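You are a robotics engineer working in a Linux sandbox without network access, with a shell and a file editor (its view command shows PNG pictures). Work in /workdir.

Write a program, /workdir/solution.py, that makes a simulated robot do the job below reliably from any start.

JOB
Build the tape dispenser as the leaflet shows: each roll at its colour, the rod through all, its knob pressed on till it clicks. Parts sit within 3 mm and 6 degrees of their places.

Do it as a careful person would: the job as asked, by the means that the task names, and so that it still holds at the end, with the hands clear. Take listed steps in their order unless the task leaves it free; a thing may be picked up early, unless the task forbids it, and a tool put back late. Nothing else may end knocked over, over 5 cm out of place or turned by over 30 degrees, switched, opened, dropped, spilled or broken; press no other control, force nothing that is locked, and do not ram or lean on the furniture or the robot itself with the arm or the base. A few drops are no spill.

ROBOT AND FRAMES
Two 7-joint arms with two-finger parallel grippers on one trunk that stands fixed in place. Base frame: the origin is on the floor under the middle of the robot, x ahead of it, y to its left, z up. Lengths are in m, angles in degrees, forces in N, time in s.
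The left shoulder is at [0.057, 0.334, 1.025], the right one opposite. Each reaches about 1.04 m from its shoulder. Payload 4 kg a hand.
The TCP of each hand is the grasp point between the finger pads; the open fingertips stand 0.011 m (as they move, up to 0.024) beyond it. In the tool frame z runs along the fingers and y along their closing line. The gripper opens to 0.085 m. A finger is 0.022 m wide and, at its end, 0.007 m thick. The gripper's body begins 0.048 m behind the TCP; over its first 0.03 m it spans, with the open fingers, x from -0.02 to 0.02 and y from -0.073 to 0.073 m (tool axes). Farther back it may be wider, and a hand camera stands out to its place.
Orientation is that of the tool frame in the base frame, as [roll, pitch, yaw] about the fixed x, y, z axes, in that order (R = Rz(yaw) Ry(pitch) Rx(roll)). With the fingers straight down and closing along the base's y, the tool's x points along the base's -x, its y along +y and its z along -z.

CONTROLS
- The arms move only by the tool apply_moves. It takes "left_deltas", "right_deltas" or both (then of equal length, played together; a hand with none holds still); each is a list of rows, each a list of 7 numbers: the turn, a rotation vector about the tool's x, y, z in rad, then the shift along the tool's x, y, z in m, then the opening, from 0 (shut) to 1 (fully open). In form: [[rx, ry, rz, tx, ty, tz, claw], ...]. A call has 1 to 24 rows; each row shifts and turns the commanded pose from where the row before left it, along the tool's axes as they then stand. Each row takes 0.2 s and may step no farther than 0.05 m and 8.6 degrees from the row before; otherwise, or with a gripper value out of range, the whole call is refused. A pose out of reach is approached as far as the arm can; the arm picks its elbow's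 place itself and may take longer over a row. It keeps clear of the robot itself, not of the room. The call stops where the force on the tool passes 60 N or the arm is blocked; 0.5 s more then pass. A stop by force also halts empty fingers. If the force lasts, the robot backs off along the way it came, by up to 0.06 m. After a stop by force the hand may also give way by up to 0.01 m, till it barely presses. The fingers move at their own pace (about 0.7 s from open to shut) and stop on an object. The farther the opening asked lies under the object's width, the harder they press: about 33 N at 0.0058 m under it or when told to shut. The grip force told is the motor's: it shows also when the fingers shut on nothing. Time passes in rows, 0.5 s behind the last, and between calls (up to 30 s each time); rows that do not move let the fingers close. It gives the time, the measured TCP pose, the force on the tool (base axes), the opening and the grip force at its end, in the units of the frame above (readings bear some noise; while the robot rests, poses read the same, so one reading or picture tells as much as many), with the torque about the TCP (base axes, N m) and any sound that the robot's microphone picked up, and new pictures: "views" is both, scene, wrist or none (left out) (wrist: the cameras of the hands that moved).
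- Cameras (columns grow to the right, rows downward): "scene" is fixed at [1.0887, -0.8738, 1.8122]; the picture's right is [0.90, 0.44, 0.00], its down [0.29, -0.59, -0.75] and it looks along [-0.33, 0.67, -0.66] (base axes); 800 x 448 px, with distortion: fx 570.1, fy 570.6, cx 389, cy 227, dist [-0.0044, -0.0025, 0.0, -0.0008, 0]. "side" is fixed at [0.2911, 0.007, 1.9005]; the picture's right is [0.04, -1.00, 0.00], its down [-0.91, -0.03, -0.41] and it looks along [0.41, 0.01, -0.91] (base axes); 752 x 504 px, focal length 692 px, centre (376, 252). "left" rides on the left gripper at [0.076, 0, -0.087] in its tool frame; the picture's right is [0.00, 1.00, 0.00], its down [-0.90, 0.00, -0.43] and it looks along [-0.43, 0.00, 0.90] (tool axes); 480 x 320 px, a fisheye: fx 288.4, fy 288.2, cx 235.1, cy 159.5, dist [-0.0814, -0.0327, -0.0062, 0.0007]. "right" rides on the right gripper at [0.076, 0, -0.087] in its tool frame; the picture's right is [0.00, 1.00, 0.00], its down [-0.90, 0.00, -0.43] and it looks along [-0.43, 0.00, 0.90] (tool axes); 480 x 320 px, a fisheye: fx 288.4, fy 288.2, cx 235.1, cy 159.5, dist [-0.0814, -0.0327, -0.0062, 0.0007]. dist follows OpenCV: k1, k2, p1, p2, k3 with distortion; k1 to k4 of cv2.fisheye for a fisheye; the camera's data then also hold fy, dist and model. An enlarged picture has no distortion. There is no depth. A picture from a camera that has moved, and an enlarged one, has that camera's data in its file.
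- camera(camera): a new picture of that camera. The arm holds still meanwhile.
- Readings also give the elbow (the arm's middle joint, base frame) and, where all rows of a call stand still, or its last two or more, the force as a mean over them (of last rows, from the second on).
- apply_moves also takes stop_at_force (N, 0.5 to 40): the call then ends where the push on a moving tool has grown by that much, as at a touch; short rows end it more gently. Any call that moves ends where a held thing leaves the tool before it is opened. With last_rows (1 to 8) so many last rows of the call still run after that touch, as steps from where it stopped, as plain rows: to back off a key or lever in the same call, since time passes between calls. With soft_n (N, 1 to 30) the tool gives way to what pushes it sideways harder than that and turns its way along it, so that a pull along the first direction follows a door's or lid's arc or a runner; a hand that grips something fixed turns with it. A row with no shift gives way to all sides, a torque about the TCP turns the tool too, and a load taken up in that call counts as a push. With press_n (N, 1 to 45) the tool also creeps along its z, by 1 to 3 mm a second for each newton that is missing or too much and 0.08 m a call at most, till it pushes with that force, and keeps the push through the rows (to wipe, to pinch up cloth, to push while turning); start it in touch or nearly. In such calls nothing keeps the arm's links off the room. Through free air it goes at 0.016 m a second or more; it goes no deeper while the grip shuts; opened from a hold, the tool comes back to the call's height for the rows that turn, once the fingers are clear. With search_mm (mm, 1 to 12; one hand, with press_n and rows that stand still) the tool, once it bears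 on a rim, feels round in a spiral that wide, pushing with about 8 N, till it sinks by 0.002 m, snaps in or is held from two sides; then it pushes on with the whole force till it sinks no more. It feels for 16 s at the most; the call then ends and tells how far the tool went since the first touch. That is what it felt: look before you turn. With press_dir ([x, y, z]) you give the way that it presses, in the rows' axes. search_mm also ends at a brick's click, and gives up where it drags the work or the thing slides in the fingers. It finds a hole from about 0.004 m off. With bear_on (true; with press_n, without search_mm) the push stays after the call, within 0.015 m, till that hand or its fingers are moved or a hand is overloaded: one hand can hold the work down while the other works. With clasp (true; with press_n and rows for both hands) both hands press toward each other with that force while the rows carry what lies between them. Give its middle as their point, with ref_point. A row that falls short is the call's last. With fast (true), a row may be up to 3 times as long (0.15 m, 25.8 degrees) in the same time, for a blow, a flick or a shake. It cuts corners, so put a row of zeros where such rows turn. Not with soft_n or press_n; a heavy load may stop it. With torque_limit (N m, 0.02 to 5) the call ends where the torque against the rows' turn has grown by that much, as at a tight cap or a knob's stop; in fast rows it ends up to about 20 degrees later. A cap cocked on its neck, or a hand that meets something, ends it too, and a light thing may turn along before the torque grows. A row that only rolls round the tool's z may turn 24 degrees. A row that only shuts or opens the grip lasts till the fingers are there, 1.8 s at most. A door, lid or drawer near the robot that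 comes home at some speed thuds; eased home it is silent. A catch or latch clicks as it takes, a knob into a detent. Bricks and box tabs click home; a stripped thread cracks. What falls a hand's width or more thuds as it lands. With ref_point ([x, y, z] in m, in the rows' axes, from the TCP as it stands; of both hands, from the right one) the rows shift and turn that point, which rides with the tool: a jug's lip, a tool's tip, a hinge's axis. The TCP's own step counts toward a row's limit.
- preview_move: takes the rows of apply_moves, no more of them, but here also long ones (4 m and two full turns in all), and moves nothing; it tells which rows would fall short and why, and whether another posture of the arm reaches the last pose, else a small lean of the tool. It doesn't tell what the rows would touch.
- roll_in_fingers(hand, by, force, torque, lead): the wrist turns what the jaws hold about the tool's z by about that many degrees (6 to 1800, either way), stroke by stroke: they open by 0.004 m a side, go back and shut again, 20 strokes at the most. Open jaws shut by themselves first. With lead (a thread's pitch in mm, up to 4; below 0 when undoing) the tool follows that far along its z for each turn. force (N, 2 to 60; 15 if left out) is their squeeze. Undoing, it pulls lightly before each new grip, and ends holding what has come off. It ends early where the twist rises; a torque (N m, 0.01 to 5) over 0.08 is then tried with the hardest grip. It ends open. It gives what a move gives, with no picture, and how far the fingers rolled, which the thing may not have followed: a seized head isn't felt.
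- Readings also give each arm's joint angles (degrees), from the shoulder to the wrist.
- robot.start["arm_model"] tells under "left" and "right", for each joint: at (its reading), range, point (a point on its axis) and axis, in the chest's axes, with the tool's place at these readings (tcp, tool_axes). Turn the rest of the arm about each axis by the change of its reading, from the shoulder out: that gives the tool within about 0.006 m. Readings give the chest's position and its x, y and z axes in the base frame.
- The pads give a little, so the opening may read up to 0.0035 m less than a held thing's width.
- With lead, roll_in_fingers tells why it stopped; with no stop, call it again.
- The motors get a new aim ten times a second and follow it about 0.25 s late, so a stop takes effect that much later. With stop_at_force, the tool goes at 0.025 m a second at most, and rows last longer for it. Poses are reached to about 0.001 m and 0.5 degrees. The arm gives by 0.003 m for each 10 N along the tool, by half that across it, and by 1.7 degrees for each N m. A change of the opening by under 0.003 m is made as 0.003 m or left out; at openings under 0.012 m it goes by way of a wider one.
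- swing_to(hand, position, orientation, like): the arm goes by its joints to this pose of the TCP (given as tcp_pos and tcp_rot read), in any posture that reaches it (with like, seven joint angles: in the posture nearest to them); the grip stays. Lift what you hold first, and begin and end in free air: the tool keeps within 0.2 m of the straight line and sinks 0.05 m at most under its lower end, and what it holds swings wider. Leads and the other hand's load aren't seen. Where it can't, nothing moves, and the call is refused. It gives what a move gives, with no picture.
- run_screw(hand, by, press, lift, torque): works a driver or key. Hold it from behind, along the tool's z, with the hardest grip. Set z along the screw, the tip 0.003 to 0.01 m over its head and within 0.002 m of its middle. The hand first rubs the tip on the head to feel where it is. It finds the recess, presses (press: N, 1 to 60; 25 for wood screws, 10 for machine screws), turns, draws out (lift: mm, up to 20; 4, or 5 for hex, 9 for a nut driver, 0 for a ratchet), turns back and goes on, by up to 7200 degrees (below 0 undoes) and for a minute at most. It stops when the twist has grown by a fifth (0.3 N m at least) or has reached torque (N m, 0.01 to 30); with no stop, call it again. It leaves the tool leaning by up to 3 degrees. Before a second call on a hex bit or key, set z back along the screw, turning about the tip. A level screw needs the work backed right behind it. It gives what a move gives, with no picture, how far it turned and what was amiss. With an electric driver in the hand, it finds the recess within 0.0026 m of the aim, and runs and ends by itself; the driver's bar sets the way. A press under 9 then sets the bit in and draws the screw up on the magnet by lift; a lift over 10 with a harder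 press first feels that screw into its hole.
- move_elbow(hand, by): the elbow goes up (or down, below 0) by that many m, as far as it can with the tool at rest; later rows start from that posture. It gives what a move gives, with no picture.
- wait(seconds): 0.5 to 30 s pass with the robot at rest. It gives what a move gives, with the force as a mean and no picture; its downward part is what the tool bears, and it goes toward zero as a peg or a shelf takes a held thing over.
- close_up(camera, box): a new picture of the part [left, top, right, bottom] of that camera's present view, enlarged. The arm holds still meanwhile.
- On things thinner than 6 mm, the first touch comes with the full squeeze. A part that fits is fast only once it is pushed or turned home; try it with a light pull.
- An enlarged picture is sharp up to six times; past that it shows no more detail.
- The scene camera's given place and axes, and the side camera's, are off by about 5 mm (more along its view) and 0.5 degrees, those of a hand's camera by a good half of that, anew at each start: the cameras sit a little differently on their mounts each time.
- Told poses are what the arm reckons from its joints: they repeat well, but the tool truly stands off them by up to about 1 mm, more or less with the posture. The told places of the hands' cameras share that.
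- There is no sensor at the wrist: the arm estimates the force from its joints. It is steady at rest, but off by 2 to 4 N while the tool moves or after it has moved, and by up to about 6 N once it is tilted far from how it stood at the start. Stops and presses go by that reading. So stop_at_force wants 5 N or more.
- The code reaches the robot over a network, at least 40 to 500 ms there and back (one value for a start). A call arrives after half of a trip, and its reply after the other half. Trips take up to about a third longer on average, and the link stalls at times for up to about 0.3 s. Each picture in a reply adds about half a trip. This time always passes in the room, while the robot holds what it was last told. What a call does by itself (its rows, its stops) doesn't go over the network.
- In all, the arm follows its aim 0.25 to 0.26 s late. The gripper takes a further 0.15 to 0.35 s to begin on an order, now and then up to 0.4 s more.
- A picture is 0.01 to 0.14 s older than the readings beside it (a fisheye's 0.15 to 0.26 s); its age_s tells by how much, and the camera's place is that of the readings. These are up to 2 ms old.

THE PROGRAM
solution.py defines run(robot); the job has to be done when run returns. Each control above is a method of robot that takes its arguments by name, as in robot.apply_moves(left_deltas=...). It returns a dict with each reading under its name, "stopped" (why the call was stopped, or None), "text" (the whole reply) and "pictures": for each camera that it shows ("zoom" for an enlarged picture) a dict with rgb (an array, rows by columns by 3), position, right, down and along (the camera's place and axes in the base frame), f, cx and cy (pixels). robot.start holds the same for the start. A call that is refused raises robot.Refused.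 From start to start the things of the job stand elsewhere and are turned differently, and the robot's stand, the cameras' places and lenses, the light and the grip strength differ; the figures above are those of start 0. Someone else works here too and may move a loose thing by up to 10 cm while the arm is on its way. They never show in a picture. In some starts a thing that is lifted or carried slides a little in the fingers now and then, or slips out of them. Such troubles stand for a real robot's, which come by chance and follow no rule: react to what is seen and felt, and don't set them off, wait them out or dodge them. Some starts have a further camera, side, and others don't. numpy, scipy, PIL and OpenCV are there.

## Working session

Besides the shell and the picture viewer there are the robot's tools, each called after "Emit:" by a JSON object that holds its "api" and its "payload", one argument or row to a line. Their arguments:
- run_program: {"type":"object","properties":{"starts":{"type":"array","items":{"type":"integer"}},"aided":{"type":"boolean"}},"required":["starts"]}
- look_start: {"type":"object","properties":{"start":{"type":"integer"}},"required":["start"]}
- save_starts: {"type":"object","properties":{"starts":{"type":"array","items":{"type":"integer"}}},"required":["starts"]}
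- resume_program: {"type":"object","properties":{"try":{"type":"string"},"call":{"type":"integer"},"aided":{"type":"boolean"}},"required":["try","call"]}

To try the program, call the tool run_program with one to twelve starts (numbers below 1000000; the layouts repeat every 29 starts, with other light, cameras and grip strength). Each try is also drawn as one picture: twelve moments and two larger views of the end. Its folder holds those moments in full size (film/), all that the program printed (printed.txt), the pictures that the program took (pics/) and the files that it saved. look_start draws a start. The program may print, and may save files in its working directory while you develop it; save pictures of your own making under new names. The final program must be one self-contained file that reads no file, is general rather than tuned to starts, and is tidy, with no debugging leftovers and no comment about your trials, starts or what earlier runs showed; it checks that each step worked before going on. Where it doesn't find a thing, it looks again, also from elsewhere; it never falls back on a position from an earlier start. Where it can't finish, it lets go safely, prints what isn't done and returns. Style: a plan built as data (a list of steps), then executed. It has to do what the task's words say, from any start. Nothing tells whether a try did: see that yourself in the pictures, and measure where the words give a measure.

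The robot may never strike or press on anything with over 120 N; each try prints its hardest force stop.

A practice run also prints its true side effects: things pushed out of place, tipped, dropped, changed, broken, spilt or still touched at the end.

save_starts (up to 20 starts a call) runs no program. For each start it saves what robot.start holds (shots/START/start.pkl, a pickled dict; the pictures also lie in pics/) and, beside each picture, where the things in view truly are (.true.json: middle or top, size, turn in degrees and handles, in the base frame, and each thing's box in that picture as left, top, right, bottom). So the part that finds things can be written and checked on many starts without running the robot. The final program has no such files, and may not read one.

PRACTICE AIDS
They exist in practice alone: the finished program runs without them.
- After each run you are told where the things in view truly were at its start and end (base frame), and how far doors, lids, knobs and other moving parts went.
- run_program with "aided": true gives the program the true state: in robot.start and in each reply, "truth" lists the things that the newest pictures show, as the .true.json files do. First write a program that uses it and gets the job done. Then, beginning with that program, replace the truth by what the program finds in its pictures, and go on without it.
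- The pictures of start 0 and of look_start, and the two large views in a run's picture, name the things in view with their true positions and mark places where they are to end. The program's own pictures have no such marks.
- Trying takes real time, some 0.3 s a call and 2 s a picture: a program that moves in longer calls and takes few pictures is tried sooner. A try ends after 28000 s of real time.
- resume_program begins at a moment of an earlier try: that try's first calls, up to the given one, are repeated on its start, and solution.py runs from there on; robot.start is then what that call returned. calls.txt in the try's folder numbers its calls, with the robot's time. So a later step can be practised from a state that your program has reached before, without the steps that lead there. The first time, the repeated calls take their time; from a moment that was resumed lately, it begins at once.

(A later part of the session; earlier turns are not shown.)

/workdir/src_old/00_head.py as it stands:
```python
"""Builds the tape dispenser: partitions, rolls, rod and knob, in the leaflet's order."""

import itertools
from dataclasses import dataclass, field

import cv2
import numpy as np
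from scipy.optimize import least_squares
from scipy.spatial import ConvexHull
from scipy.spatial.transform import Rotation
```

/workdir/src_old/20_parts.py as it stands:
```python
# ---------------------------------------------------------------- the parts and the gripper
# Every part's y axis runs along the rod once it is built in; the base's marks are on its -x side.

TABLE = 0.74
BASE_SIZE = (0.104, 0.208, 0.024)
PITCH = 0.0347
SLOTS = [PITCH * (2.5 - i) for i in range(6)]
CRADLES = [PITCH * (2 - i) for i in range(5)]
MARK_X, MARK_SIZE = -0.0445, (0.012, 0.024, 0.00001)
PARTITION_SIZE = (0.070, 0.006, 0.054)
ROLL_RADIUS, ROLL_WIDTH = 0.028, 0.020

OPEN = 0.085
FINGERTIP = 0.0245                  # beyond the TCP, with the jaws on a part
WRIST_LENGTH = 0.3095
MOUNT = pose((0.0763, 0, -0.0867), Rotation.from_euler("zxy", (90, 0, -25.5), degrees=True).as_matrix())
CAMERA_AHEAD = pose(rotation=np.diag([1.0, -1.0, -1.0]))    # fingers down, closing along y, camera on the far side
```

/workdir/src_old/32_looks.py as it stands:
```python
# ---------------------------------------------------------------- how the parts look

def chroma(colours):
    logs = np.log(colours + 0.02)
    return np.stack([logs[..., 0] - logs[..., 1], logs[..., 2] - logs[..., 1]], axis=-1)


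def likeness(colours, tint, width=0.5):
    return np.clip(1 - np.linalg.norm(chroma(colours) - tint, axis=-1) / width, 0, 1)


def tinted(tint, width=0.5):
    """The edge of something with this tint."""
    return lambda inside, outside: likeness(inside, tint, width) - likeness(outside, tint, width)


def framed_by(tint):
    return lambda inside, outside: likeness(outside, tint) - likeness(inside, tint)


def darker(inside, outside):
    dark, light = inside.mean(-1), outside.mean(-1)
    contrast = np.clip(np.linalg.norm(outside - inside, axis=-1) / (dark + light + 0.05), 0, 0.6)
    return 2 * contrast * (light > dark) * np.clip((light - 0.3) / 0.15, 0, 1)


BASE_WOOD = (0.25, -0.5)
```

```bash
cd /workdir; ls; ls src src_old; wc -l src/*.py; cat src/00_head.py src/10_geometry.py src/20_parts.py
```

```text
dev_draw.py
dev_ik.py
dev_load.py
dev_shape.py
dev_src.py
dev_tail.py
exp3.py
exp4.py
exp5.py
exp6.py
exp7.py
exp_lib.py
mont.py
pics
runs
shots
show.py
solution.py
src
src_old
start0
t_base.py
t_col.py
t_fing.py
t_hole.py
t_ov.py
t_rod.py
t_search.py
tmp
src:
00_head.py
10_geometry.py
20_parts.py
30_picture.py
32_looks.py
34_fit.py
35_search.py
36_models.py
50_hand.py

src_old:
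00_head.py
10_geometry.py
20_parts.py
30_picture.py
32_looks.py
34_fit.py
36_models.py
50_hand.py
   13 src/00_head.py
  106 src/10_geometry.py
   27 src/20_parts.py
   43 src/30_picture.py
   53 src/32_looks.py
  125 src/34_fit.py
   95 src/35_search.py
   88 src/36_models.py
  119 src/50_hand.py
  669 total
"""Builds the tape dispenser: partitions, rolls, rod and knob, in the leaflet's order."""

import functools
import itertools
from dataclasses import dataclass, field

import cv2
import numpy as np
from scipy.optimize import least_squares
from scipy.spatial import ConvexHull
from scipy.spatial.transform import Rotation


# ---------------------------------------------------------------- geometry

def pose(position=(0, 0, 0), rotation=np.eye(3)):
    matrix = np.eye(4)
    matrix[:3, :3], matrix[:3, 3] = rotation, position
    return matrix


def turn(axis, degrees):
    return pose(rotation=Rotation.from_euler(axis, degrees, degrees=True).as_matrix())


def shift(x=0.0, y=0.0, z=0.0):
    return pose((x, y, z))


def lean(degrees):
    """Tips downward fingers forward."""
    return turn("y", -degrees)


def twist(vector):
    """The pose with this shift (first three) and rotation vector (last three)."""
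    return pose(vector[:3], Rotation.from_rotvec(vector[3:]).as_matrix())


def inv(frame):
    return pose(-frame[:3, :3].T @ frame[:3, 3], frame[:3, :3].T)


def apply(frame, points):
    return np.asarray(points) @ frame[:3, :3].T + frame[:3, 3]


def unit(vectors):
    return vectors / np.maximum(np.linalg.norm(vectors, axis=-1, keepdims=True), 1e-12)


def rotation_between(a, b):
    return Rotation.from_matrix(a[:3, :3].T @ b[:3, :3]).as_rotvec()


def gap(a, b):
    """Distance (m) and angle (degrees) between two poses."""
    return np.linalg.norm(a[:3, 3] - b[:3, 3]), np.degrees(np.linalg.norm(rotation_between(a, b)))


def heading(frame):
    """The yaw, in degrees, that the frame's y axis has from the base's y."""
    return np.degrees(np.arctan2(-frame[0, 1], frame[1, 1]))


def upright(position, yaw):
    return pose(position) @ turn("z", yaw)


class Solid:
    """A convex solid."""

    def __init__(self, vertices, planes=None):
        self.vertices = vertices
        self.planes = np.unique(ConvexHull(vertices).equations.round(6), axis=0) if planes is None else planes

    def at(self, frame):
        return Solid(apply(frame, self.vertices), self.planes @ inv(frame))

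    def distance(self, points):
        return (points @ self.planes[:, :3].T + self.planes[:, 3]).max(-1)

    def hides(self, points, eye, grown=0.0):
        """Which points lie in or behind the solid, as seen from the eye."""
        near = self.planes[:, :3] @ eye + self.planes[:, 3] - grown
        far = points @ self.planes[:, :3].T + self.planes[:, 3] - grown
        with np.errstate(divide="ignore", invalid="ignore"):
            cut = near / (near - far)
        enter = np.where((near > 0) & (far <= 0), cut, 0).max(1)
        leave = np.where((near <= 0) & (far > 0), cut, 1).min(1)
        return ~((near > 0) & (far > 0)).any(1) & (enter < leave)

    def creases(self):
        """Points along the edges, each with the normals of its two faces and its stretch of the edge."""
        hull = ConvexHull(self.vertices)
        spacing = np.ptp(self.vertices, axis=0).max() / 10
        found = []
        for face, corners in enumerate(hull.simplices):
            for corner, neighbour in enumerate(hull.neighbors[face]):
                normals = hull.equations[[face, neighbour], :3]
                if face < neighbour and normals[0] @ normals[1] < 0.999:
                    start, end = self.vertices[np.delete(corners, corner)]
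                    count = max(round(np.linalg.norm(end - start) / spacing), 1)
                    way = (end - start) / count
                    found += [(start + way * (i + 0.5), *normals, way) for i in range(count)]
        return np.array(found).swapaxes(0, 1)


def box(size, centre=(0, 0, 0)):
    return Solid(np.array(list(itertools.product((-0.5, 0.5), repeat=3))) * size + centre)


def lathe(*profile, sides=24):
    """A body of revolution about y, from (y, radius) pairs."""
    angles = np.linspace(0, 2 * np.pi, sides, endpoint=False)
    return Solid(np.vstack([np.c_[r * np.cos(angles), np.full(sides, y), r * np.sin(angles)] for y, r in profile]))


# ---------------------------------------------------------------- measures
# Every part's y axis runs along the rod once it is built in. The base's origin is the middle of its
# underside, with the marks on its -x side; the rod's is the middle of its head; the others' their middle.

TABLE = 0.74
WORK_AREA = np.array([(0.50, -0.60), (0.92, 0.72)])
CLEAR_HEIGHT = TABLE + 0.085        # above everything that stands there

BASE_SIZE = (0.104, 0.208, 0.024)
PITCH = 0.0347
SLOTS = [PITCH * (i - 2.5) for i in range(6)]
CRADLES = [PITCH * (2 - i) for i in range(5)]
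MARK_X, MARK_SIZE = -0.0445, (0.012, 0.024, 0.00001)
PARTITION_SIZE, PARTITION_SEAT, PARTITION_TOP = (0.070, 0.006, 0.054), 0.035, 0.062
HOLE_HEIGHT, HOLE_RADIUS = 0.0467, 0.0052
ROLL_RADIUS, ROLL_WIDTH, ROLL_SEAT = 0.028, 0.020, 0.042
ROD_RADIUS, ROD_TIP, HEAD_HALF = 0.004, 0.204, 0.010
KNOB_RADIUS, KNOB_HALF, KNOB_DEPTH = 0.011, 0.011, 0.012
ROD_HOME = SLOTS[0] - PARTITION_SIZE[1] / 2 - HEAD_HALF
KNOB_ON_ROD = ROD_TIP + KNOB_HALF - KNOB_DEPTH

OPEN = 0.085
WRIST_LENGTH = 0.3095
MOUNT = pose((0.0763, 0, -0.0867), Rotation.from_euler("zxy", (90, 0, -25.5), degrees=True).as_matrix())
CAMERA_AHEAD = pose(rotation=np.diag([1.0, -1.0, -1.0]))    # fingers down, closing along y, camera on the far side
```

```bash
cd /workdir; cat src/30_picture.py src/32_looks.py src/34_fit.py src/35_search.py
```

```text
# ---------------------------------------------------------------- pictures

class Picture:
    """A white-balanced picture with its camera's pose (x right, y down, z along) and lens."""

    def __init__(self, data, frame, white=(128, 128, 128)):
        self.frame, self.eye = frame, frame[:3, 3]
        self.rgb = data["rgb"].astype(np.float32) / np.float32(white)
        self.size = np.array(self.rgb.shape[1::-1])
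        self.focal = np.array([data["f"], data.get("fy", data["f"])])
        self.centre = np.array([data["cx"], data["cy"]]) - 0.5
        self.model, self.dist = data.get("model"), data.get("dist")

    def project(self, points):
        local = (np.asarray(points) - self.eye) @ self.frame[:3, :3]
        flat = local[..., :2] / np.maximum(local[..., 2:], 1e-4)
        if self.model == "fisheye":
            radius = np.maximum(np.linalg.norm(flat, axis=-1, keepdims=True), 1e-9)
            angle = np.minimum(np.arctan(radius), 1.2)
            flat = flat * angle * np.polyval([*self.dist[::-1], 1], angle**2) / radius
        return flat * self.focal + self.centre

    def ground(self, pixels, heights):
        """Where the pixels' lines of sight come down to these heights."""
        flat = (pixels - self.centre) / self.focal
        if self.model == "fisheye":
            flat = cv2.fisheye.undistortPoints(flat[None], np.eye(3), np.array(self.dist))[0]
        sights = np.c_[flat, np.ones(len(flat))] @ self.frame[:3, :3].T
        return self.eye + sights * ((heights - self.eye[2]) / np.minimum(sights[:, 2], -1e-3))[:, None]

    def shows(self, pixels, margin=0):
        return np.all((pixels >= margin) & (pixels <= self.size - 1 - margin), axis=-1)

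    def pixels_per_metre(self, point):
        return self.focal[0] / np.linalg.norm(point - self.eye)


def sample(image, pixels):
    grid = np.float32(pixels).reshape(-1, pixels.shape[-2], 2)
    values = cv2.remap(image, grid, None, cv2.INTER_LINEAR, borderMode=cv2.BORDER_REPLICATE)
    return values.reshape(pixels.shape[:-1] + image.shape[2:])


# ---------------------------------------------------------------- looks: how well colours suit a thing, from 0 to 1

def chroma(colours):
    logs = np.log(colours + 0.02)
    return np.stack([logs[..., 0] - logs[..., 1], logs[..., 2] - logs[..., 1]], axis=-1)


def table_white(rgb):
    """The colour of the grey table: the commonest tint of the picture."""
    colours = rgb[20:240:2, ::2].reshape(-1, 3).astype(np.float32)
    white = np.median(colours, axis=0)
    for width in (0.15, 0.1, 0.06, 0.04, 0.04):
        misses = np.linalg.norm(chroma(colours / white), axis=1)
        white = np.median(colours[misses <= max(width, np.percentile(misses, 5))], axis=0)
    return white


def tinted(tint, width):
    return lambda colours: np.clip(1.2 - 1.2 * np.linalg.norm(chroma(colours) - tint, axis=-1) / width, 0, 1)


def ramp(colours, none, full):
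    return np.clip(np.log((colours.mean(-1) + 0.02) / none) / np.log(full / none), 0, 1)


def white_look(colours):
    return tinted((0.02, 0.02), 0.25)(colours) * ramp(colours, 0.45, 1.5)


def black_look(colours):
    return np.maximum(tinted((0.02, 0.05), 0.27)(colours) * ramp(colours, 1.2, 0.33), ramp(colours, 0.32, 0.2))


def not_wood(colours):
    return 1 - BASE_LOOK(colours)


def steel_on_wood(colours):
    return tinted((0.0, 0.05), 0.35)(colours)


def edge_score(look, inside, outside):
    contrast = np.linalg.norm(outside - inside, axis=-1) / (inside.mean(-1) + outside.mean(-1) + 0.05)
    return np.maximum(look(inside) - look(outside), look(inside) * np.minimum(1.5 * contrast, 0.45))


BASE_LOOK = tinted((0.29, -0.5), 0.45)
PARTITION_LOOK = tinted((0.17, -0.32), 0.28)
HEAD_LOOK = tinted((0.31, -0.35), 0.35)
COLOURS = {"white": (0.02, 0.02), "red": (1.09, -0.04), "yellow": (0.17, -1.1),
           "green": (-0.53, -0.5), "blue": (-0.38, 0.58)}


# ---------------------------------------------------------------- fitting outlines to pictures

@dataclass
class Piece:
    """A convex piece of a thing, and its look. wanted picks the usable points of its outline."""
    solid: Solid
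    look: object
    hides: bool = True
    wanted: object = None


@dataclass
class Fit:
    frame: np.ndarray
    share: float      # part of the outline in view on which an edge was found
    count: int


def outline(vertices, eye, spacing):
    """Points on the silhouette of a convex piece as seen from the eye, with their tangents."""
    along = unit(vertices.mean(0) - eye)
    across = unit(np.cross(along, np.eye(3)[np.argmin(abs(along))]))
    local = (vertices - eye) @ np.column_stack([across, np.cross(along, across), along])
    flat = local[:, :2] / np.maximum(local[:, 2:], 1e-3)
    ring = cv2.convexHull(np.float32(flat * 1000), returnPoints=False).ravel()
    starts, sides = vertices[ring], vertices[np.roll(ring, -1)] - vertices[ring]
    seen = np.linalg.norm(flat[np.roll(ring, -1)] - flat[ring], axis=1) * local[:, 2].mean()
    ends = np.cumsum(seen)
    places = np.arange(spacing / 2, ends[-1], spacing)
    side = np.searchsorted(ends, places)
    part = 1 - (ends[side] - places) / seen[side]
    return starts[side] + sides[side] * part[:, None], unit(sides[side])


def find_edges(picture, pixels, normals, look, reach):
    """The best edge within reach (pixels) along each outward normal: its offset, and whether there is one."""
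    step = max(reach / 14, 0.7)
    offsets = np.arange(-np.ceil(reach / step) - 4, np.ceil(reach / step) + 5) * step
    lines = pixels[:, None] + normals[:, None] * offsets[:, None]
    tangents = normals[:, None, ::-1] * (1, -1)
    colours = np.mean([sample(picture.rgb, lines + tangents * k) for k in (-2, -1, 0, 1, 2)], axis=0)
    inside = (colours[:, :-8] + colours[:, 1:-7]) / 2
    outside = (colours[:, 7:-1] + colours[:, 8:]) / 2
    change = outside - inside
    steep = np.linalg.norm(colours[:, 5:-3] - colours[:, 3:-5], axis=2)
    sharp = steep / (np.linalg.norm(change, axis=2) + 0.05)
    score = edge_score(look, inside, outside) * np.clip(sharp, 0, 1)
    best = np.argmax(score * (1 - 0.35 * (offsets[4:-4] / offsets[-5])**2), axis=1)
    rows = np.arange(len(pixels))[:, None]
    window = best[:, None] + np.arange(1, 7)
    rise = np.einsum("nkc,nc->nk", np.diff(colours, axis=1)[rows, window], change[rows[:, 0], best])
    rise = np.maximum(rise, 0)**2 + 1e-12
    found = ((offsets[window] + step / 2) * rise).sum(1) / rise.sum(1)
    return found, score[rows[:, 0], best] > 0.12


def edge_matches(picture, pieces, frame, reach, obstacles):
    """For the outline points in view (in the thing's frame): normal, edge position along it, and validity."""
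    eye = apply(inv(frame), picture.eye)
    solids = [solid.at(inv(frame)) for solid in obstacles]
    matches = []
    for piece in pieces:
        middle = piece.solid.vertices.mean(0)
        scale = picture.pixels_per_metre(apply(frame, middle))
        points, tangents = outline(piece.solid.vertices, eye, max(0.0012, 3 / scale))
        pixels = picture.project(apply(frame, points))
        keep = picture.shows(pixels, 5)
        if piece.wanted:
            keep &= piece.wanted(points)
        for other in pieces:
            if other is not piece and other.hides:
                keep &= ~other.solid.hides(points, eye, -0.0003)
        for solid in solids:
            keep &= ~solid.hides(points, eye, 0.001)
        if not keep.any():
            continue
        points, tangents, pixels = points[keep], tangents[keep], pixels[keep]
        normals = unit(picture.project(apply(frame, points + 1e-4 * tangents)) - pixels)[:, ::-1] * (1, -1)
        inward = picture.project(apply(frame, points + 0.01 * (middle - points))) - pixels
        normals *= -np.sign((normals * inward).sum(1, keepdims=True))
        offsets, valid = find_edges(picture, pixels, normals, piece.look, max(reach * scale, 1.5))
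        matches.append((points, normals, (pixels * normals).sum(1) + offsets, valid))
    return [np.concatenate(column) for column in zip(*matches)] if matches else None


def fit_pose(pictures, pieces, guess, freedom, obstacles=(), reaches=(0.006, 0.003, 0.0015, 0.0008)):
    """Moves a thing's pose until its outline lies on the pictures' edges.

    freedom: how far it may be off the guess, along (m) and about (degrees) its own x, y and z."""
    spread = np.r_[freedom[:3], np.radians(freedom[3:])]
    free = spread > 0

    def placed(values):
        vector = np.zeros(6)
        vector[free] = values * spread[free]
        return guess @ twist(vector)

    def misses(values, matches):
        frame = placed(values)
        return np.concatenate([((picture.project(apply(frame, points)) * normals).sum(1) - edges) / scale
                               for picture, scale, points, normals, edges, _ in matches])

    values, valid, errors = np.zeros(free.sum()), np.zeros(0, bool), np.zeros(0)
    for reach in reaches:
        frame, matches = placed(values), []
        for picture in pictures:
            match = edge_matches(picture, pieces, frame, reach, obstacles)
            if match:
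                matches.append((picture, picture.pixels_per_metre(frame[:3, 3]), *match))
        valid = np.concatenate([match[-1] for match in matches] + [np.zeros(0, bool)])
        if valid.sum() < 8:
            return Fit(guess, 0.0, 0)
        noise = reach / 4

        def cost(values):
            scaled = misses(values, matches)[valid] / noise
            return np.r_[np.sign(scaled) * np.sqrt(np.log1p(scaled**2)), values]

        values = least_squares(cost, values, max_nfev=25).x
        errors = abs(misses(values, matches))
    tolerance = max(0.0005, 1.2 / min(match[1] for match in matches))
    good = valid & (errors < tolerance)
    return Fit(placed(values), good.mean(), int(good.sum()))


# ---------------------------------------------------------------- searching pictures for a thing

RANDOM = np.random.default_rng(0)


def look_map(picture, look, covers):
    """Per pixel, the worth of having it inside a thing's outline and the cost of having it just outside."""
    values = np.float32(look(cv2.GaussianBlur(picture.rgb, (0, 0), 0.7)))
    values[picture.rgb.max(-1) < 0.03] = 0
    covered = np.zeros(values.shape, np.uint8)
    for solid in covers:
        pixels = np.clip(picture.project(np.vstack([solid.vertices, solid.creases[0]])), -2000, 2000)
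        hull = cv2.convexHull(np.int32(pixels.round()))
        cv2.fillConvexPoly(covered, hull, 1)
        cv2.polylines(covered, [hull], True, 1, 3)
    both = np.where(covered[..., None], np.float32([0.3, 0]), values[..., None])
    return np.pad(cv2.GaussianBlur(both, (0, 0), 0.8), ((1, 1), (1, 1), (0, 0)))


def rate(frames, solid, picture, worth):
    """For each pose, how much better the look suits the inside of the solid's outline than the outside."""
    points, first, second, stretches = solid.creases
    eyes = np.einsum("nji,nj->ni", frames[:, :3, :3], picture.eye - frames[:, :3, 3])
    facing = [eyes @ normals.T - (points * normals).sum(1) for normals in (first, second)]
    n, k = np.nonzero(facing[0] * facing[1] < 0)
    outward = unit(first[k] * abs(facing[1][n, k, None]) + second[k] * abs(facing[0][n, k, None]))
    inward = solid.vertices.mean(0) - points[k]
    probes = points[k] + np.stack([0.003 * outward, 0.15 * inward, 0.45 * inward])
    pixels = picture.project(np.einsum("mij,pmj->pmi", frames[n, :3, :3], probes) + frames[n, :3, 3])
    columns, rows = np.moveaxis(np.clip(pixels + 1.5, 0, picture.size + 1).astype(int), -1, 0)
    gains = worth[rows[1:], columns[1:], 0].mean(0) - worth[rows[0], columns[0], 1]
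    lengths = np.linalg.norm(np.cross(stretches[k], unit(eyes[n] - points[k])), axis=1)
    return np.bincount(n, lengths * gains, len(frames)) / (np.bincount(n, lengths, len(frames)) + 1e-9)


def best_apart(frames, scores, distance, count):
    """Indices of the best poses, no two of them nearer than the distance."""
    order, chosen = np.argsort(-scores), []
    while len(order) and len(chosen) < count:
        chosen.append(order[0])
        order = order[np.linalg.norm(frames[order, :3, 3] - frames[order[0], :3, 3], axis=1) > distance]
    return np.array(chosen, int)


def first_guesses(part, picture, worth, tumbled, count):
    """Poses at the places where the part's look stands out."""
    solid = part.pieces[0].solid
    blur = np.ptp(solid.vertices, axis=0).max() * picture.focal[0] / (picture.eye[2] - TABLE) / 2
    values = worth[1:-1, 1:-1, 1]
    rows, columns = np.indices(values.shape).reshape(2, -1)
    pixels = np.c_[columns, rows].astype(float)
    places = picture.ground(pixels, TABLE + 0.02)[:, :2]
    weights = np.maximum(values - cv2.blur(values, (int(2 * blur) + 1,) * 2), 0).ravel().astype(float)**2 + 1e-9
    weights *= np.all((places > WORK_AREA[0]) & (places < WORK_AREA[1]), axis=1) + 1e-9
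    pixels = pixels[RANDOM.choice(len(pixels), count, p=weights / weights.sum())]
    angles = RANDOM.uniform(-180, 180, (count, 3)) * (0, 0, 1)
    if tumbled:
        angles[:, :2] = RANDOM.uniform(-1, 1, (count, 2)) * (180, part.tumble)
        angles[::2, :2] = 90 * np.round(angles[::2, :2] / 90)
    frames = np.tile(np.eye(4), (count, 1, 1))
    frames[:, :3, :3] = Rotation.from_euler("yxz", angles, degrees=True).as_matrix()
    heights = np.full(count, TABLE + part.height)
    if tumbled:
        heights = TABLE - (frames[:, 2, :3] @ solid.vertices.T).min(1) + RANDOM.uniform(0, 0.025, count)
    frames[:, :3, 3] = picture.ground(pixels, heights)
    return frames


def search(part, pictures, covers, tumbled=False, count=1):
    """The likeliest poses of the part, best first, with their scores. Unless tumbled, it stands as it was laid out."""
    maps = [(piece.solid, picture, look_map(picture, piece.look, covers))
            for piece in part.pieces if piece.hides for picture in pictures]
    corners = np.vstack([solid.vertices for solid, _, _ in maps])

    def scored(frames):
        sunk = np.maximum(TABLE - frames[:, 2, 3] - (frames[:, 2, :3] @ corners.T).min(1), 0)
        return np.mean([rate(frames, *entry) for entry in maps], axis=0) - 30 * sunk

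    frames = first_guesses(part, *maps[0][1:], tumbled, 16000 if tumbled else 6000)
    climbers, tries = 30 + 6 * count, 24
    frames = frames[best_apart(frames, scored(frames), 0.004 if tumbled else 0.007, climbers)]
    freedom = np.ones(6) if tumbled else np.array([1, 1, 0, 0, 0, 1])
    for size in np.geomspace(0.009, 0.0005, 20 if tumbled else 10):
        steps = RANDOM.normal(size=(len(frames), tries, 6)) * RANDOM.integers(0, 2, (len(frames), tries, 6))
        steps *= size * freedom / np.repeat([1, abs(corners).max()], 3)
        steps[:, 0] = 0
        moves = np.tile(np.eye(4), (len(frames) * tries, 1, 1))
        moves[:, :3, 3] = steps[..., :3].reshape(-1, 3)
        moves[:, :3, :3] = Rotation.from_rotvec(steps[..., 3:].reshape(-1, 3)).as_matrix()
        trials = np.repeat(frames, tries, axis=0) @ moves
        scores = scored(trials).reshape(-1, tries)
        frames, scores = trials[np.arange(len(frames)) * tries + scores.argmax(1)], scores.max(1)
    return [(scores[i], frames[i]) for i in best_apart(frames, scores, 0.025, count)]
```

```bash
cd /workdir; cat src/36_models.py src/50_hand.py dev_tail.py dev_src.py dev_draw.py t_search.py
```

```text
# ---------------------------------------------------------------- the parts

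@dataclass(eq=False)
class Part:
    kind: str
    pieces: list
    height: float                   # of its origin over the table, as it is laid out
    tumble: float = 180             # how far its y axis may be from level after a fall
    colour: str = ""
    frame: np.ndarray = None
    place: np.ndarray = None        # in the base's frame, once it is built in
    doubtful: bool = False          # it has fallen, or is not where it was

    def __str__(self):
        return f"{self.colour} {self.kind}".strip()

    def solids(self):
        return [piece.solid.at(self.frame) for piece in self.pieces if piece.hides]

    def corners(self):
        return np.vstack([solid.vertices for solid in self.solids()])


def base_part():
    length, width, height = BASE_SIZE
    marks = [Piece(box(MARK_SIZE, (MARK_X, y, height + 0.0005)), not_wood, hides=False) for y in CRADLES]
    return Part("base", [Piece(box((length, width, height - 0.001), (0, 0, height / 2 + 0.0005)), BASE_LOOK)] + marks, 0)


def partition_part():
    return Part("partition", [Piece(box(PARTITION_SIZE), PARTITION_LOOK)], 0.031)


def roll_part(colour):
    look = white_look if colour == "white" else tinted(COLOURS[colour], 0.65)
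    body = lathe((-ROLL_WIDTH / 2, ROLL_RADIUS), (ROLL_WIDTH / 2, ROLL_RADIUS), sides=32)
    return Part("roll", [Piece(body, look)], 0.032, colour=colour)


def rod_part(steel=white_look):
    head = lathe((-HEAD_HALF, 0.0085), (0.0025 - HEAD_HALF, 0.011), (HEAD_HALF - 0.0012, 0.011), (HEAD_HALF, 0.0098))
    shaft = lathe((0, ROD_RADIUS), (ROD_TIP - 0.0025, ROD_RADIUS), (ROD_TIP, 0.0015), sides=16)
    return Part("rod", [Piece(head, HEAD_LOOK), Piece(shaft, steel)], 0.018, tumble=8)


def knob_part():
    body = lathe((-KNOB_HALF, KNOB_RADIUS - 0.0002), (KNOB_HALF - 0.002, KNOB_RADIUS), (KNOB_HALF, 0.0088))
    return Part("knob", [Piece(body, black_look)], 0.015)


# ---------------------------------------------------------------- the gripper, in the tool frame

def fingertip(width):
    """How far the fingers reach beyond the TCP at this opening."""
    return 0.011 + 0.057 * (np.sqrt(1 - (width / 0.114 - 0.095)**2) - 0.759)


@functools.cache
def gripper(width):
    """The two pads, then the rest of the fingers, the body and the camera."""
    tip, half = fingertip(width), width / 2
    links = np.array([(x * side, y, z) for side in (1, -1) for x, y, z in (
        (0.0135, half, tip - 0.034), (0.0135, half + 0.032, tip - 0.034),
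        (0.02, half / 2 + 0.003, -0.05), (0.02, 0.062 + half / 4, -0.05))])
    return ([box((0.022, 0.007, 0.038), (0, side * (half + 0.0035), tip - 0.019)) for side in (1, -1)]
            + [box((0.016, 0.009, 0.03), (0, side * (half + 0.0115), tip - 0.023)) for side in (1, -1)]
            + [Solid(links * (1, side, 1)) for side in (1, -1)]
            + [box((0.04, 0.124 + half / 2, 0.03), (0, 0, -0.064)), box((0.084, 0.094, 0.14), (0, 0, -0.148)),
               box((0.06, 0.06, 0.05), (0.072, 0, -0.105))])


def pad_pieces(width):
    """The outlines of the fully open pads."""
    half, tip, corner, thick, length = 0.011, 0.011, 0.005, 0.0066, 0.0375
    face = width / 2 + 0.0001
    arc = np.linspace(0, np.pi / 2, 8)
    rounding = np.c_[half - corner + corner * np.cos(arc), tip - corner + corner * np.sin(arc)]
    profile = np.vstack([rounding, rounding * (-1, 1), [(half, tip - length), (-half, tip - length)]])

    def against_background(points):
        x, y, z = points.T
        inner = (x < 0.005) & (abs(y) < face + 0.0015) & ((z > tip - length + 0.001) | (x < 0.0002 - half))
        return inner | (z > tip - 0.009)

    return [Piece(Solid(np.vstack([np.insert(profile, 1, side * (face + depth), axis=1) for depth in (0, thick)])),
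                  lambda colours: ramp(colours, 1.3, 0.25), wanted=against_background) for side in (1, -1)]


# ---------------------------------------------------------------- the hands

class Trouble(Exception):
    """A step did not work out."""


class Hand:
    NATURAL = np.array([0.0, 40.0, 0.0, 90.0, 0.0, 40.0, 0.0])

    def __init__(self, robot, name):
        self.robot, self.name = robot, name
        self.side = 1 if name == "left" else -1
        self.model = robot.start["arm_model"][name]
        self.chest = pose(robot.start["chest position"], np.array(robot.start["chest axes"]).T)
        self.shoulder = apply(self.chest, self.model["point"][1])
        self.mount, self.white = MOUNT, (128, 128, 128)
        self.read(robot.start)
        self.aim = self.tcp.copy()
        self.opening = min(self.width, OPEN)

    def read(self, reply):
        turned = Rotation.from_euler("xyz", reply[f"{self.name}_tcp_rot"], degrees=True)
        self.tcp = pose(reply[f"{self.name}_tcp_pos"], turned.as_matrix())
        self.force = np.array(reply[f"{self.name}_contact_force"])
        self.width = reply[f"{self.name}_grip_width"]
        self.joints = np.array(reply[f"{self.name}_joint angles"])
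        self.reply = reply

    # ---- kinematics

    def tool_at(self, joints):
        frame = self.chest
        for angle, zero, point, axis in zip(joints, self.model["at"], self.model["point"], self.model["axis"]):
            rotation = Rotation.from_rotvec(np.radians(angle - zero) * np.array(axis)).as_matrix()
            frame = frame @ pose(point - rotation @ point, rotation)
        return frame @ pose(self.model["tcp"], np.array(self.model["tool_axes"]).T)

    def posture_for(self, target):
        """Joint angles that reach the target with the elbow up and the wrist unwound."""
        def misses(joints):
            tool = self.tool_at(joints)
            return np.r_[1000 * (tool[:3, 3] - target[:3, 3]), 200 * rotation_between(tool, target),
                         (joints - self.NATURAL) * (0.002, 0.002, 0.02, 0.002, 0.005, 0.002, 0.002)]
        return least_squares(misses, self.NATURAL, bounds=np.array(self.model["range"]).T, max_nfev=60).x

    def stretch(self, target):
        """How far the wrist is from the shoulder at this pose."""
        return np.linalg.norm(apply(target, (0, 0, -WRIST_LENGTH)) - self.shoulder)

    # ---- moving

    def rows(self, target, step=0.04, count=1):
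        """Rows that lead from the commanded pose straight to the target."""
        distance, angle = gap(self.aim, target)
        count = max(count, int(np.ceil(max(distance / step, angle / 7))))
        spin, way = rotation_between(self.aim, target) / count, (target[:3, 3] - self.aim[:3, 3]) / count
        rows = []
        for i in range(count):
            axes = self.aim[:3, :3] @ Rotation.from_rotvec(spin * i).as_matrix()
            rows.append([*map(float, spin), *map(float, axes.T @ way), self.opening / OPEN])
        return rows

    def still(self, count=1):
        return [[0.0] * 6 + [self.opening / OPEN]] * count

    def play(self, rows, **options):
        """Plays rows; tells why they were stopped, if they were."""
        for first in range(0, len(rows), 24):
            self.read(self.robot.apply_moves(**{f"{self.name}_deltas": rows[first:first + 24]}, **options))
            if self.reply["stopped"]:
                return self.reply["stopped"]
        return None

    def move(self, target, step=0.04, settle=1, touch=None):
        """Moves straight to the target. With touch (N) it stops there and tells so."""
        options = {"stop_at_force": touch} if touch else {}
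        stopped = self.play(self.rows(target, step) + self.still(settle), **options)
        distance, angle = gap(self.tcp, target)
        arrived = not stopped and distance < 0.004 and angle < 1.5
        self.aim = target.copy() if arrived else self.tcp.copy()
        return arrived

    def swing(self, target):
        orientation = Rotation.from_matrix(target[:3, :3]).as_euler("xyz", degrees=True)
        self.read(self.robot.swing_to(hand=self.name, position=target[:3, 3].tolist(), orientation=orientation.tolist(),
                                      like=self.posture_for(target).tolist()))
        self.aim = target.copy() if gap(self.tcp, target)[0] < 0.004 else self.tcp.copy()

    def grip(self, opening):
        self.opening = opening
        self.play(self.still())
        return self.width

    # ---- looking

    def look(self, points=None, margin=8):
        """A picture from the hand's camera; with points, enlarged to the part that shows them."""
        frame = self.tcp @ self.mount
        if points is None:
            return Picture(self.robot.camera(camera=self.name)["pictures"][self.name], frame, self.white)
        whole = Picture(self.lens, frame)
        pixels = whole.project(points)
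        low = np.clip(pixels.min(0) - margin, 0, whole.size - 40)
        high = np.clip(pixels.max(0) + margin, low + 40, whole.size)
        reply = self.robot.close_up(camera=self.name, box=[int(v) for v in (*low, *high)])
        return Picture(reply["pictures"]["zoom"], frame, self.white)

    def calibrate(self):
        """Takes the white balance from the table and the camera's true mount from the open fingers."""
        self.lens = self.robot.camera(camera=self.name)["pictures"][self.name]
        self.white = np.median(self.lens["rgb"][20:240].reshape(-1, 3), axis=0)
        pads = pad_pieces(self.width)
        pictures = [self.look(apply(self.tcp, pad.vertices), 18) for pad in pads]
        fit = fit_pose(pictures, pads, self.tcp, (0.004, 0.004, 0.004, 0.4, 0.4, 0.4),
                       (0.008, 0.007, 0.004, 0.002, 0.001, 0.0005, 0.0003))
        self.mount = inv(fit.frame) @ self.tcp @ self.mount
        return fit.share


# ======== development only
import pickle
np.set_printoptions(precision=2,suppress=True,linewidth=200)
LOG=open('log.txt','w')
def log(*a):
    print(*a,file=LOG);LOG.flush()
def vec(T): return np.r_[T[:3,3]*1e3,np.degrees(Rotation.from_matrix(T[:3,:3]).as_rotvec())]
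TRUTH=[[]]
class Spy:
    def __init__(s,r): s._r=r;s.start=r.start;s.Refused=r.Refused;s.n=0;TRUTH[0]=r.start.get('truth') or []
    def __getattr__(s,k):
        def f(**a):
            s.n+=1
            try: d=getattr(s._r,k)(**a)
            except s.Refused as e:
                log(f'#{s.n} {k} REFUSED',e);raise
            if d.get('truth'): TRUTH[0]=d['truth']
            if k in('apply_moves','swing_to','move_elbow','wait'):
                hs=[h for h in('left','right') if h+'_deltas' in a or a.get('hand')==h]
                extra=[l for l in d['text'].split('\n') if not l.startswith(('time','left','right','chest'))]
                for h in hs: log(f'  #{s.n} t{d["time"]} {k[:5]} {h[0]} p',np.array(d[h+'_tcp_pos'])*1e3,'F',d[h+'_contact_force'],'w',d[h+'_grip_width'],'q',np.round(d[h+'_joint angles']).astype(int),*extra)
            return d
        return f
NP=[0];_look=Hand.look
def look(self,*a,**k):
    p=_look(self,*a,**k);NP[0]+=1
    d=dict(p.__dict__);d['rgb']=cv2.imencode('.png',np.round(p.rgb*np.float32(self.white)).astype(np.uint8))[1];d.update(white=self.white,truth=TRUTH[0],tcp=self.tcp,width=self.width,hand=self.name)
    pickle.dump(d,open(f'v{NP[0]:03d}.pkl','wb'));log(f'  #{self.robot.n} pic v{NP[0]:03d} {self.name}');return p
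Hand.look=look
def truth(name): return [t for t in TRUTH[0] if t['name']==name]

def tr(*names): return ' '.join(f"{t['name'][-5:]}{np.round(np.array(t['centre'])*1e3).astype(int).tolist()}y{t['yaw']:.0f}t{t['tilt']}" for n in names for t in truth(n))
import glob,pickle,numpy as np
for f in sorted(glob.glob('/workdir/src/[0-9]*.py')): exec(compile(open(f).read(),f,'exec'))
np.set_printoptions(precision=3,suppress=True,linewidth=200)
def pk(f): return pickle.load(open(f,'rb'))
from dev_src import *
def draw(picture,pieces,frame,obstacles=(),reach=0.001,up=1,img=None,gain=128):
    if img is None:
        img=np.clip(picture.rgb*gain,0,255).astype(np.uint8)[...,::-1].copy()
        if up!=1: img=cv2.resize(img,None,fx=up,fy=up,interpolation=cv2.INTER_CUBIC)
    m=edge_matches(picture,pieces,frame,reach,obstacles)
    if m:
        pts,n,e,v=m;px=picture.project(apply(frame,pts));d=e-(px*n).sum(1);sc=picture.pixels_per_metre(frame[:3,3])
        for p,dd,vv in zip(px,d,v):
            c=(0,0,255) if not vv else (0,255,0) if abs(dd)<max(0.0005*sc,1.2) else (255,0,255)
            cv2.circle(img,tuple(int(round(x*16)) for x in (p+.5)*up-.5),16,c,-1,cv2.LINE_AA,4)
    return img
def sheet(ims,cols,name='tmp/a.png',labels=None):
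    h=max(i.shape[0] for i in ims); w=max(i.shape[1] for i in ims)
    ims=[cv2.copyMakeBorder(i,0,h-i.shape[0],0,w-i.shape[1],0) for i in ims]
    if labels:
        for i,l in zip(ims,labels): cv2.putText(i,str(l),(3,14),0,0.5,(0,255,255),1)
    while len(ims)%cols: ims.append(np.zeros((h,w,3),np.uint8))
    cv2.imwrite('/workdir/'+name,np.vstack([np.hstack(ims[i:i+cols]) for i in range(0,len(ims),cols)]))
def vec(T): return np.r_[T[:3,3]*1e3,np.degrees(Rotation.from_matrix(T[:3,:3]).as_rotvec())]
def lv(run,n):
    d=pk(f'/workdir/runs/{run}/v{n:03d}.pkl');p=Picture.__new__(Picture);p.__dict__.update(d);p.rgb=cv2.imdecode(d['rgb'],1).astype(np.float32)/np.float32(d['white']);return p
def raw(p): return np.clip(p.rgb*np.float32(p.white),0,255).astype(np.uint8)[...,::-1].copy()
def tframe(t):
    n=t['name']
    if n=='steel rod': return upright(t['centre'],t['yaw']-180)@shift(0,-0.097,0)
    if n=='rod knob': return upright(t['centre'],t['yaw'])
    if n=='dispenser base' or 'tray' in n: return upright((*t['centre'][:2],0.74),t['yaw']+90)
    return upright(t['centre'],(t['yaw']+180)%180-90)
def lvw(run,n,w):
    p=lv(run,n);p.rgb=p.rgb*np.float32(p.white)/np.float32(w);p.white=w;return p
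def whites(run): return {h:table_white(raw(lv(run,n))[...,::-1]) for h,n in(('left',3),('right',6))}
def grip_solids(p): return [s.at(p.tcp) for s in gripper(round(p.width,3))[:6]]
from dev_draw import *
import time
def err(F,ts):
    G=min((tframe(t) for t in ts),key=lambda G:np.linalg.norm(G[:3,3]-F[:3,3]));d=(F[:3,3]-G[:3,3])[:2]*1e3
    return f'{np.linalg.norm(d):.1f}/{(heading(F)-heading(G)+90)%180-90:.0f}'
for s in range(1,9):
    run=f'013_start{s}';W=whites(run);l,r=lvw(run,3,W['left']),lvw(run,6,W['right']);T=lambda p,n:[t for t in p.truth if t['name']==n];t0=time.time()
    b=base_part();res=search(b,[l],grip_solids(l),count=2);b.frame=res[0][1];o=[f'base {res[0][0]:.2f} {err(b.frame,T(l,"dispenser base"))} ({res[1][0]:.2f})']
    res=search(partition_part(),[l],grip_solids(l)+b.solids(),count=7);o.append('P '+' '.join(f'{sc:.2f}:{err(F,T(l,"partition"))}' for sc,F in res))
    res=search(knob_part(),[l],grip_solids(l),count=2);o.append(f'K {res[0][0]:.2f} {err(res[0][1],T(l,"rod knob"))} ({res[-1][0]:.2f})')
    for c in COLOURS:
        res=search(roll_part(c),[r],grip_solids(r),count=2);o.append(f'{c[0]} {res[0][0]:.2f} {err(res[0][1],T(r,"satin roll"))} ({res[-1][0]:.2f})')
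    res=search(rod_part(),[r],grip_solids(r)+b.solids(),count=2);o.append(f'rod {res[0][0]:.2f} {err(res[0][1],T(r,"steel rod"))} ({res[-1][0]:.2f})')
    print(s,f'{time.time()-t0:.0f}s',' | '.join(o))
```

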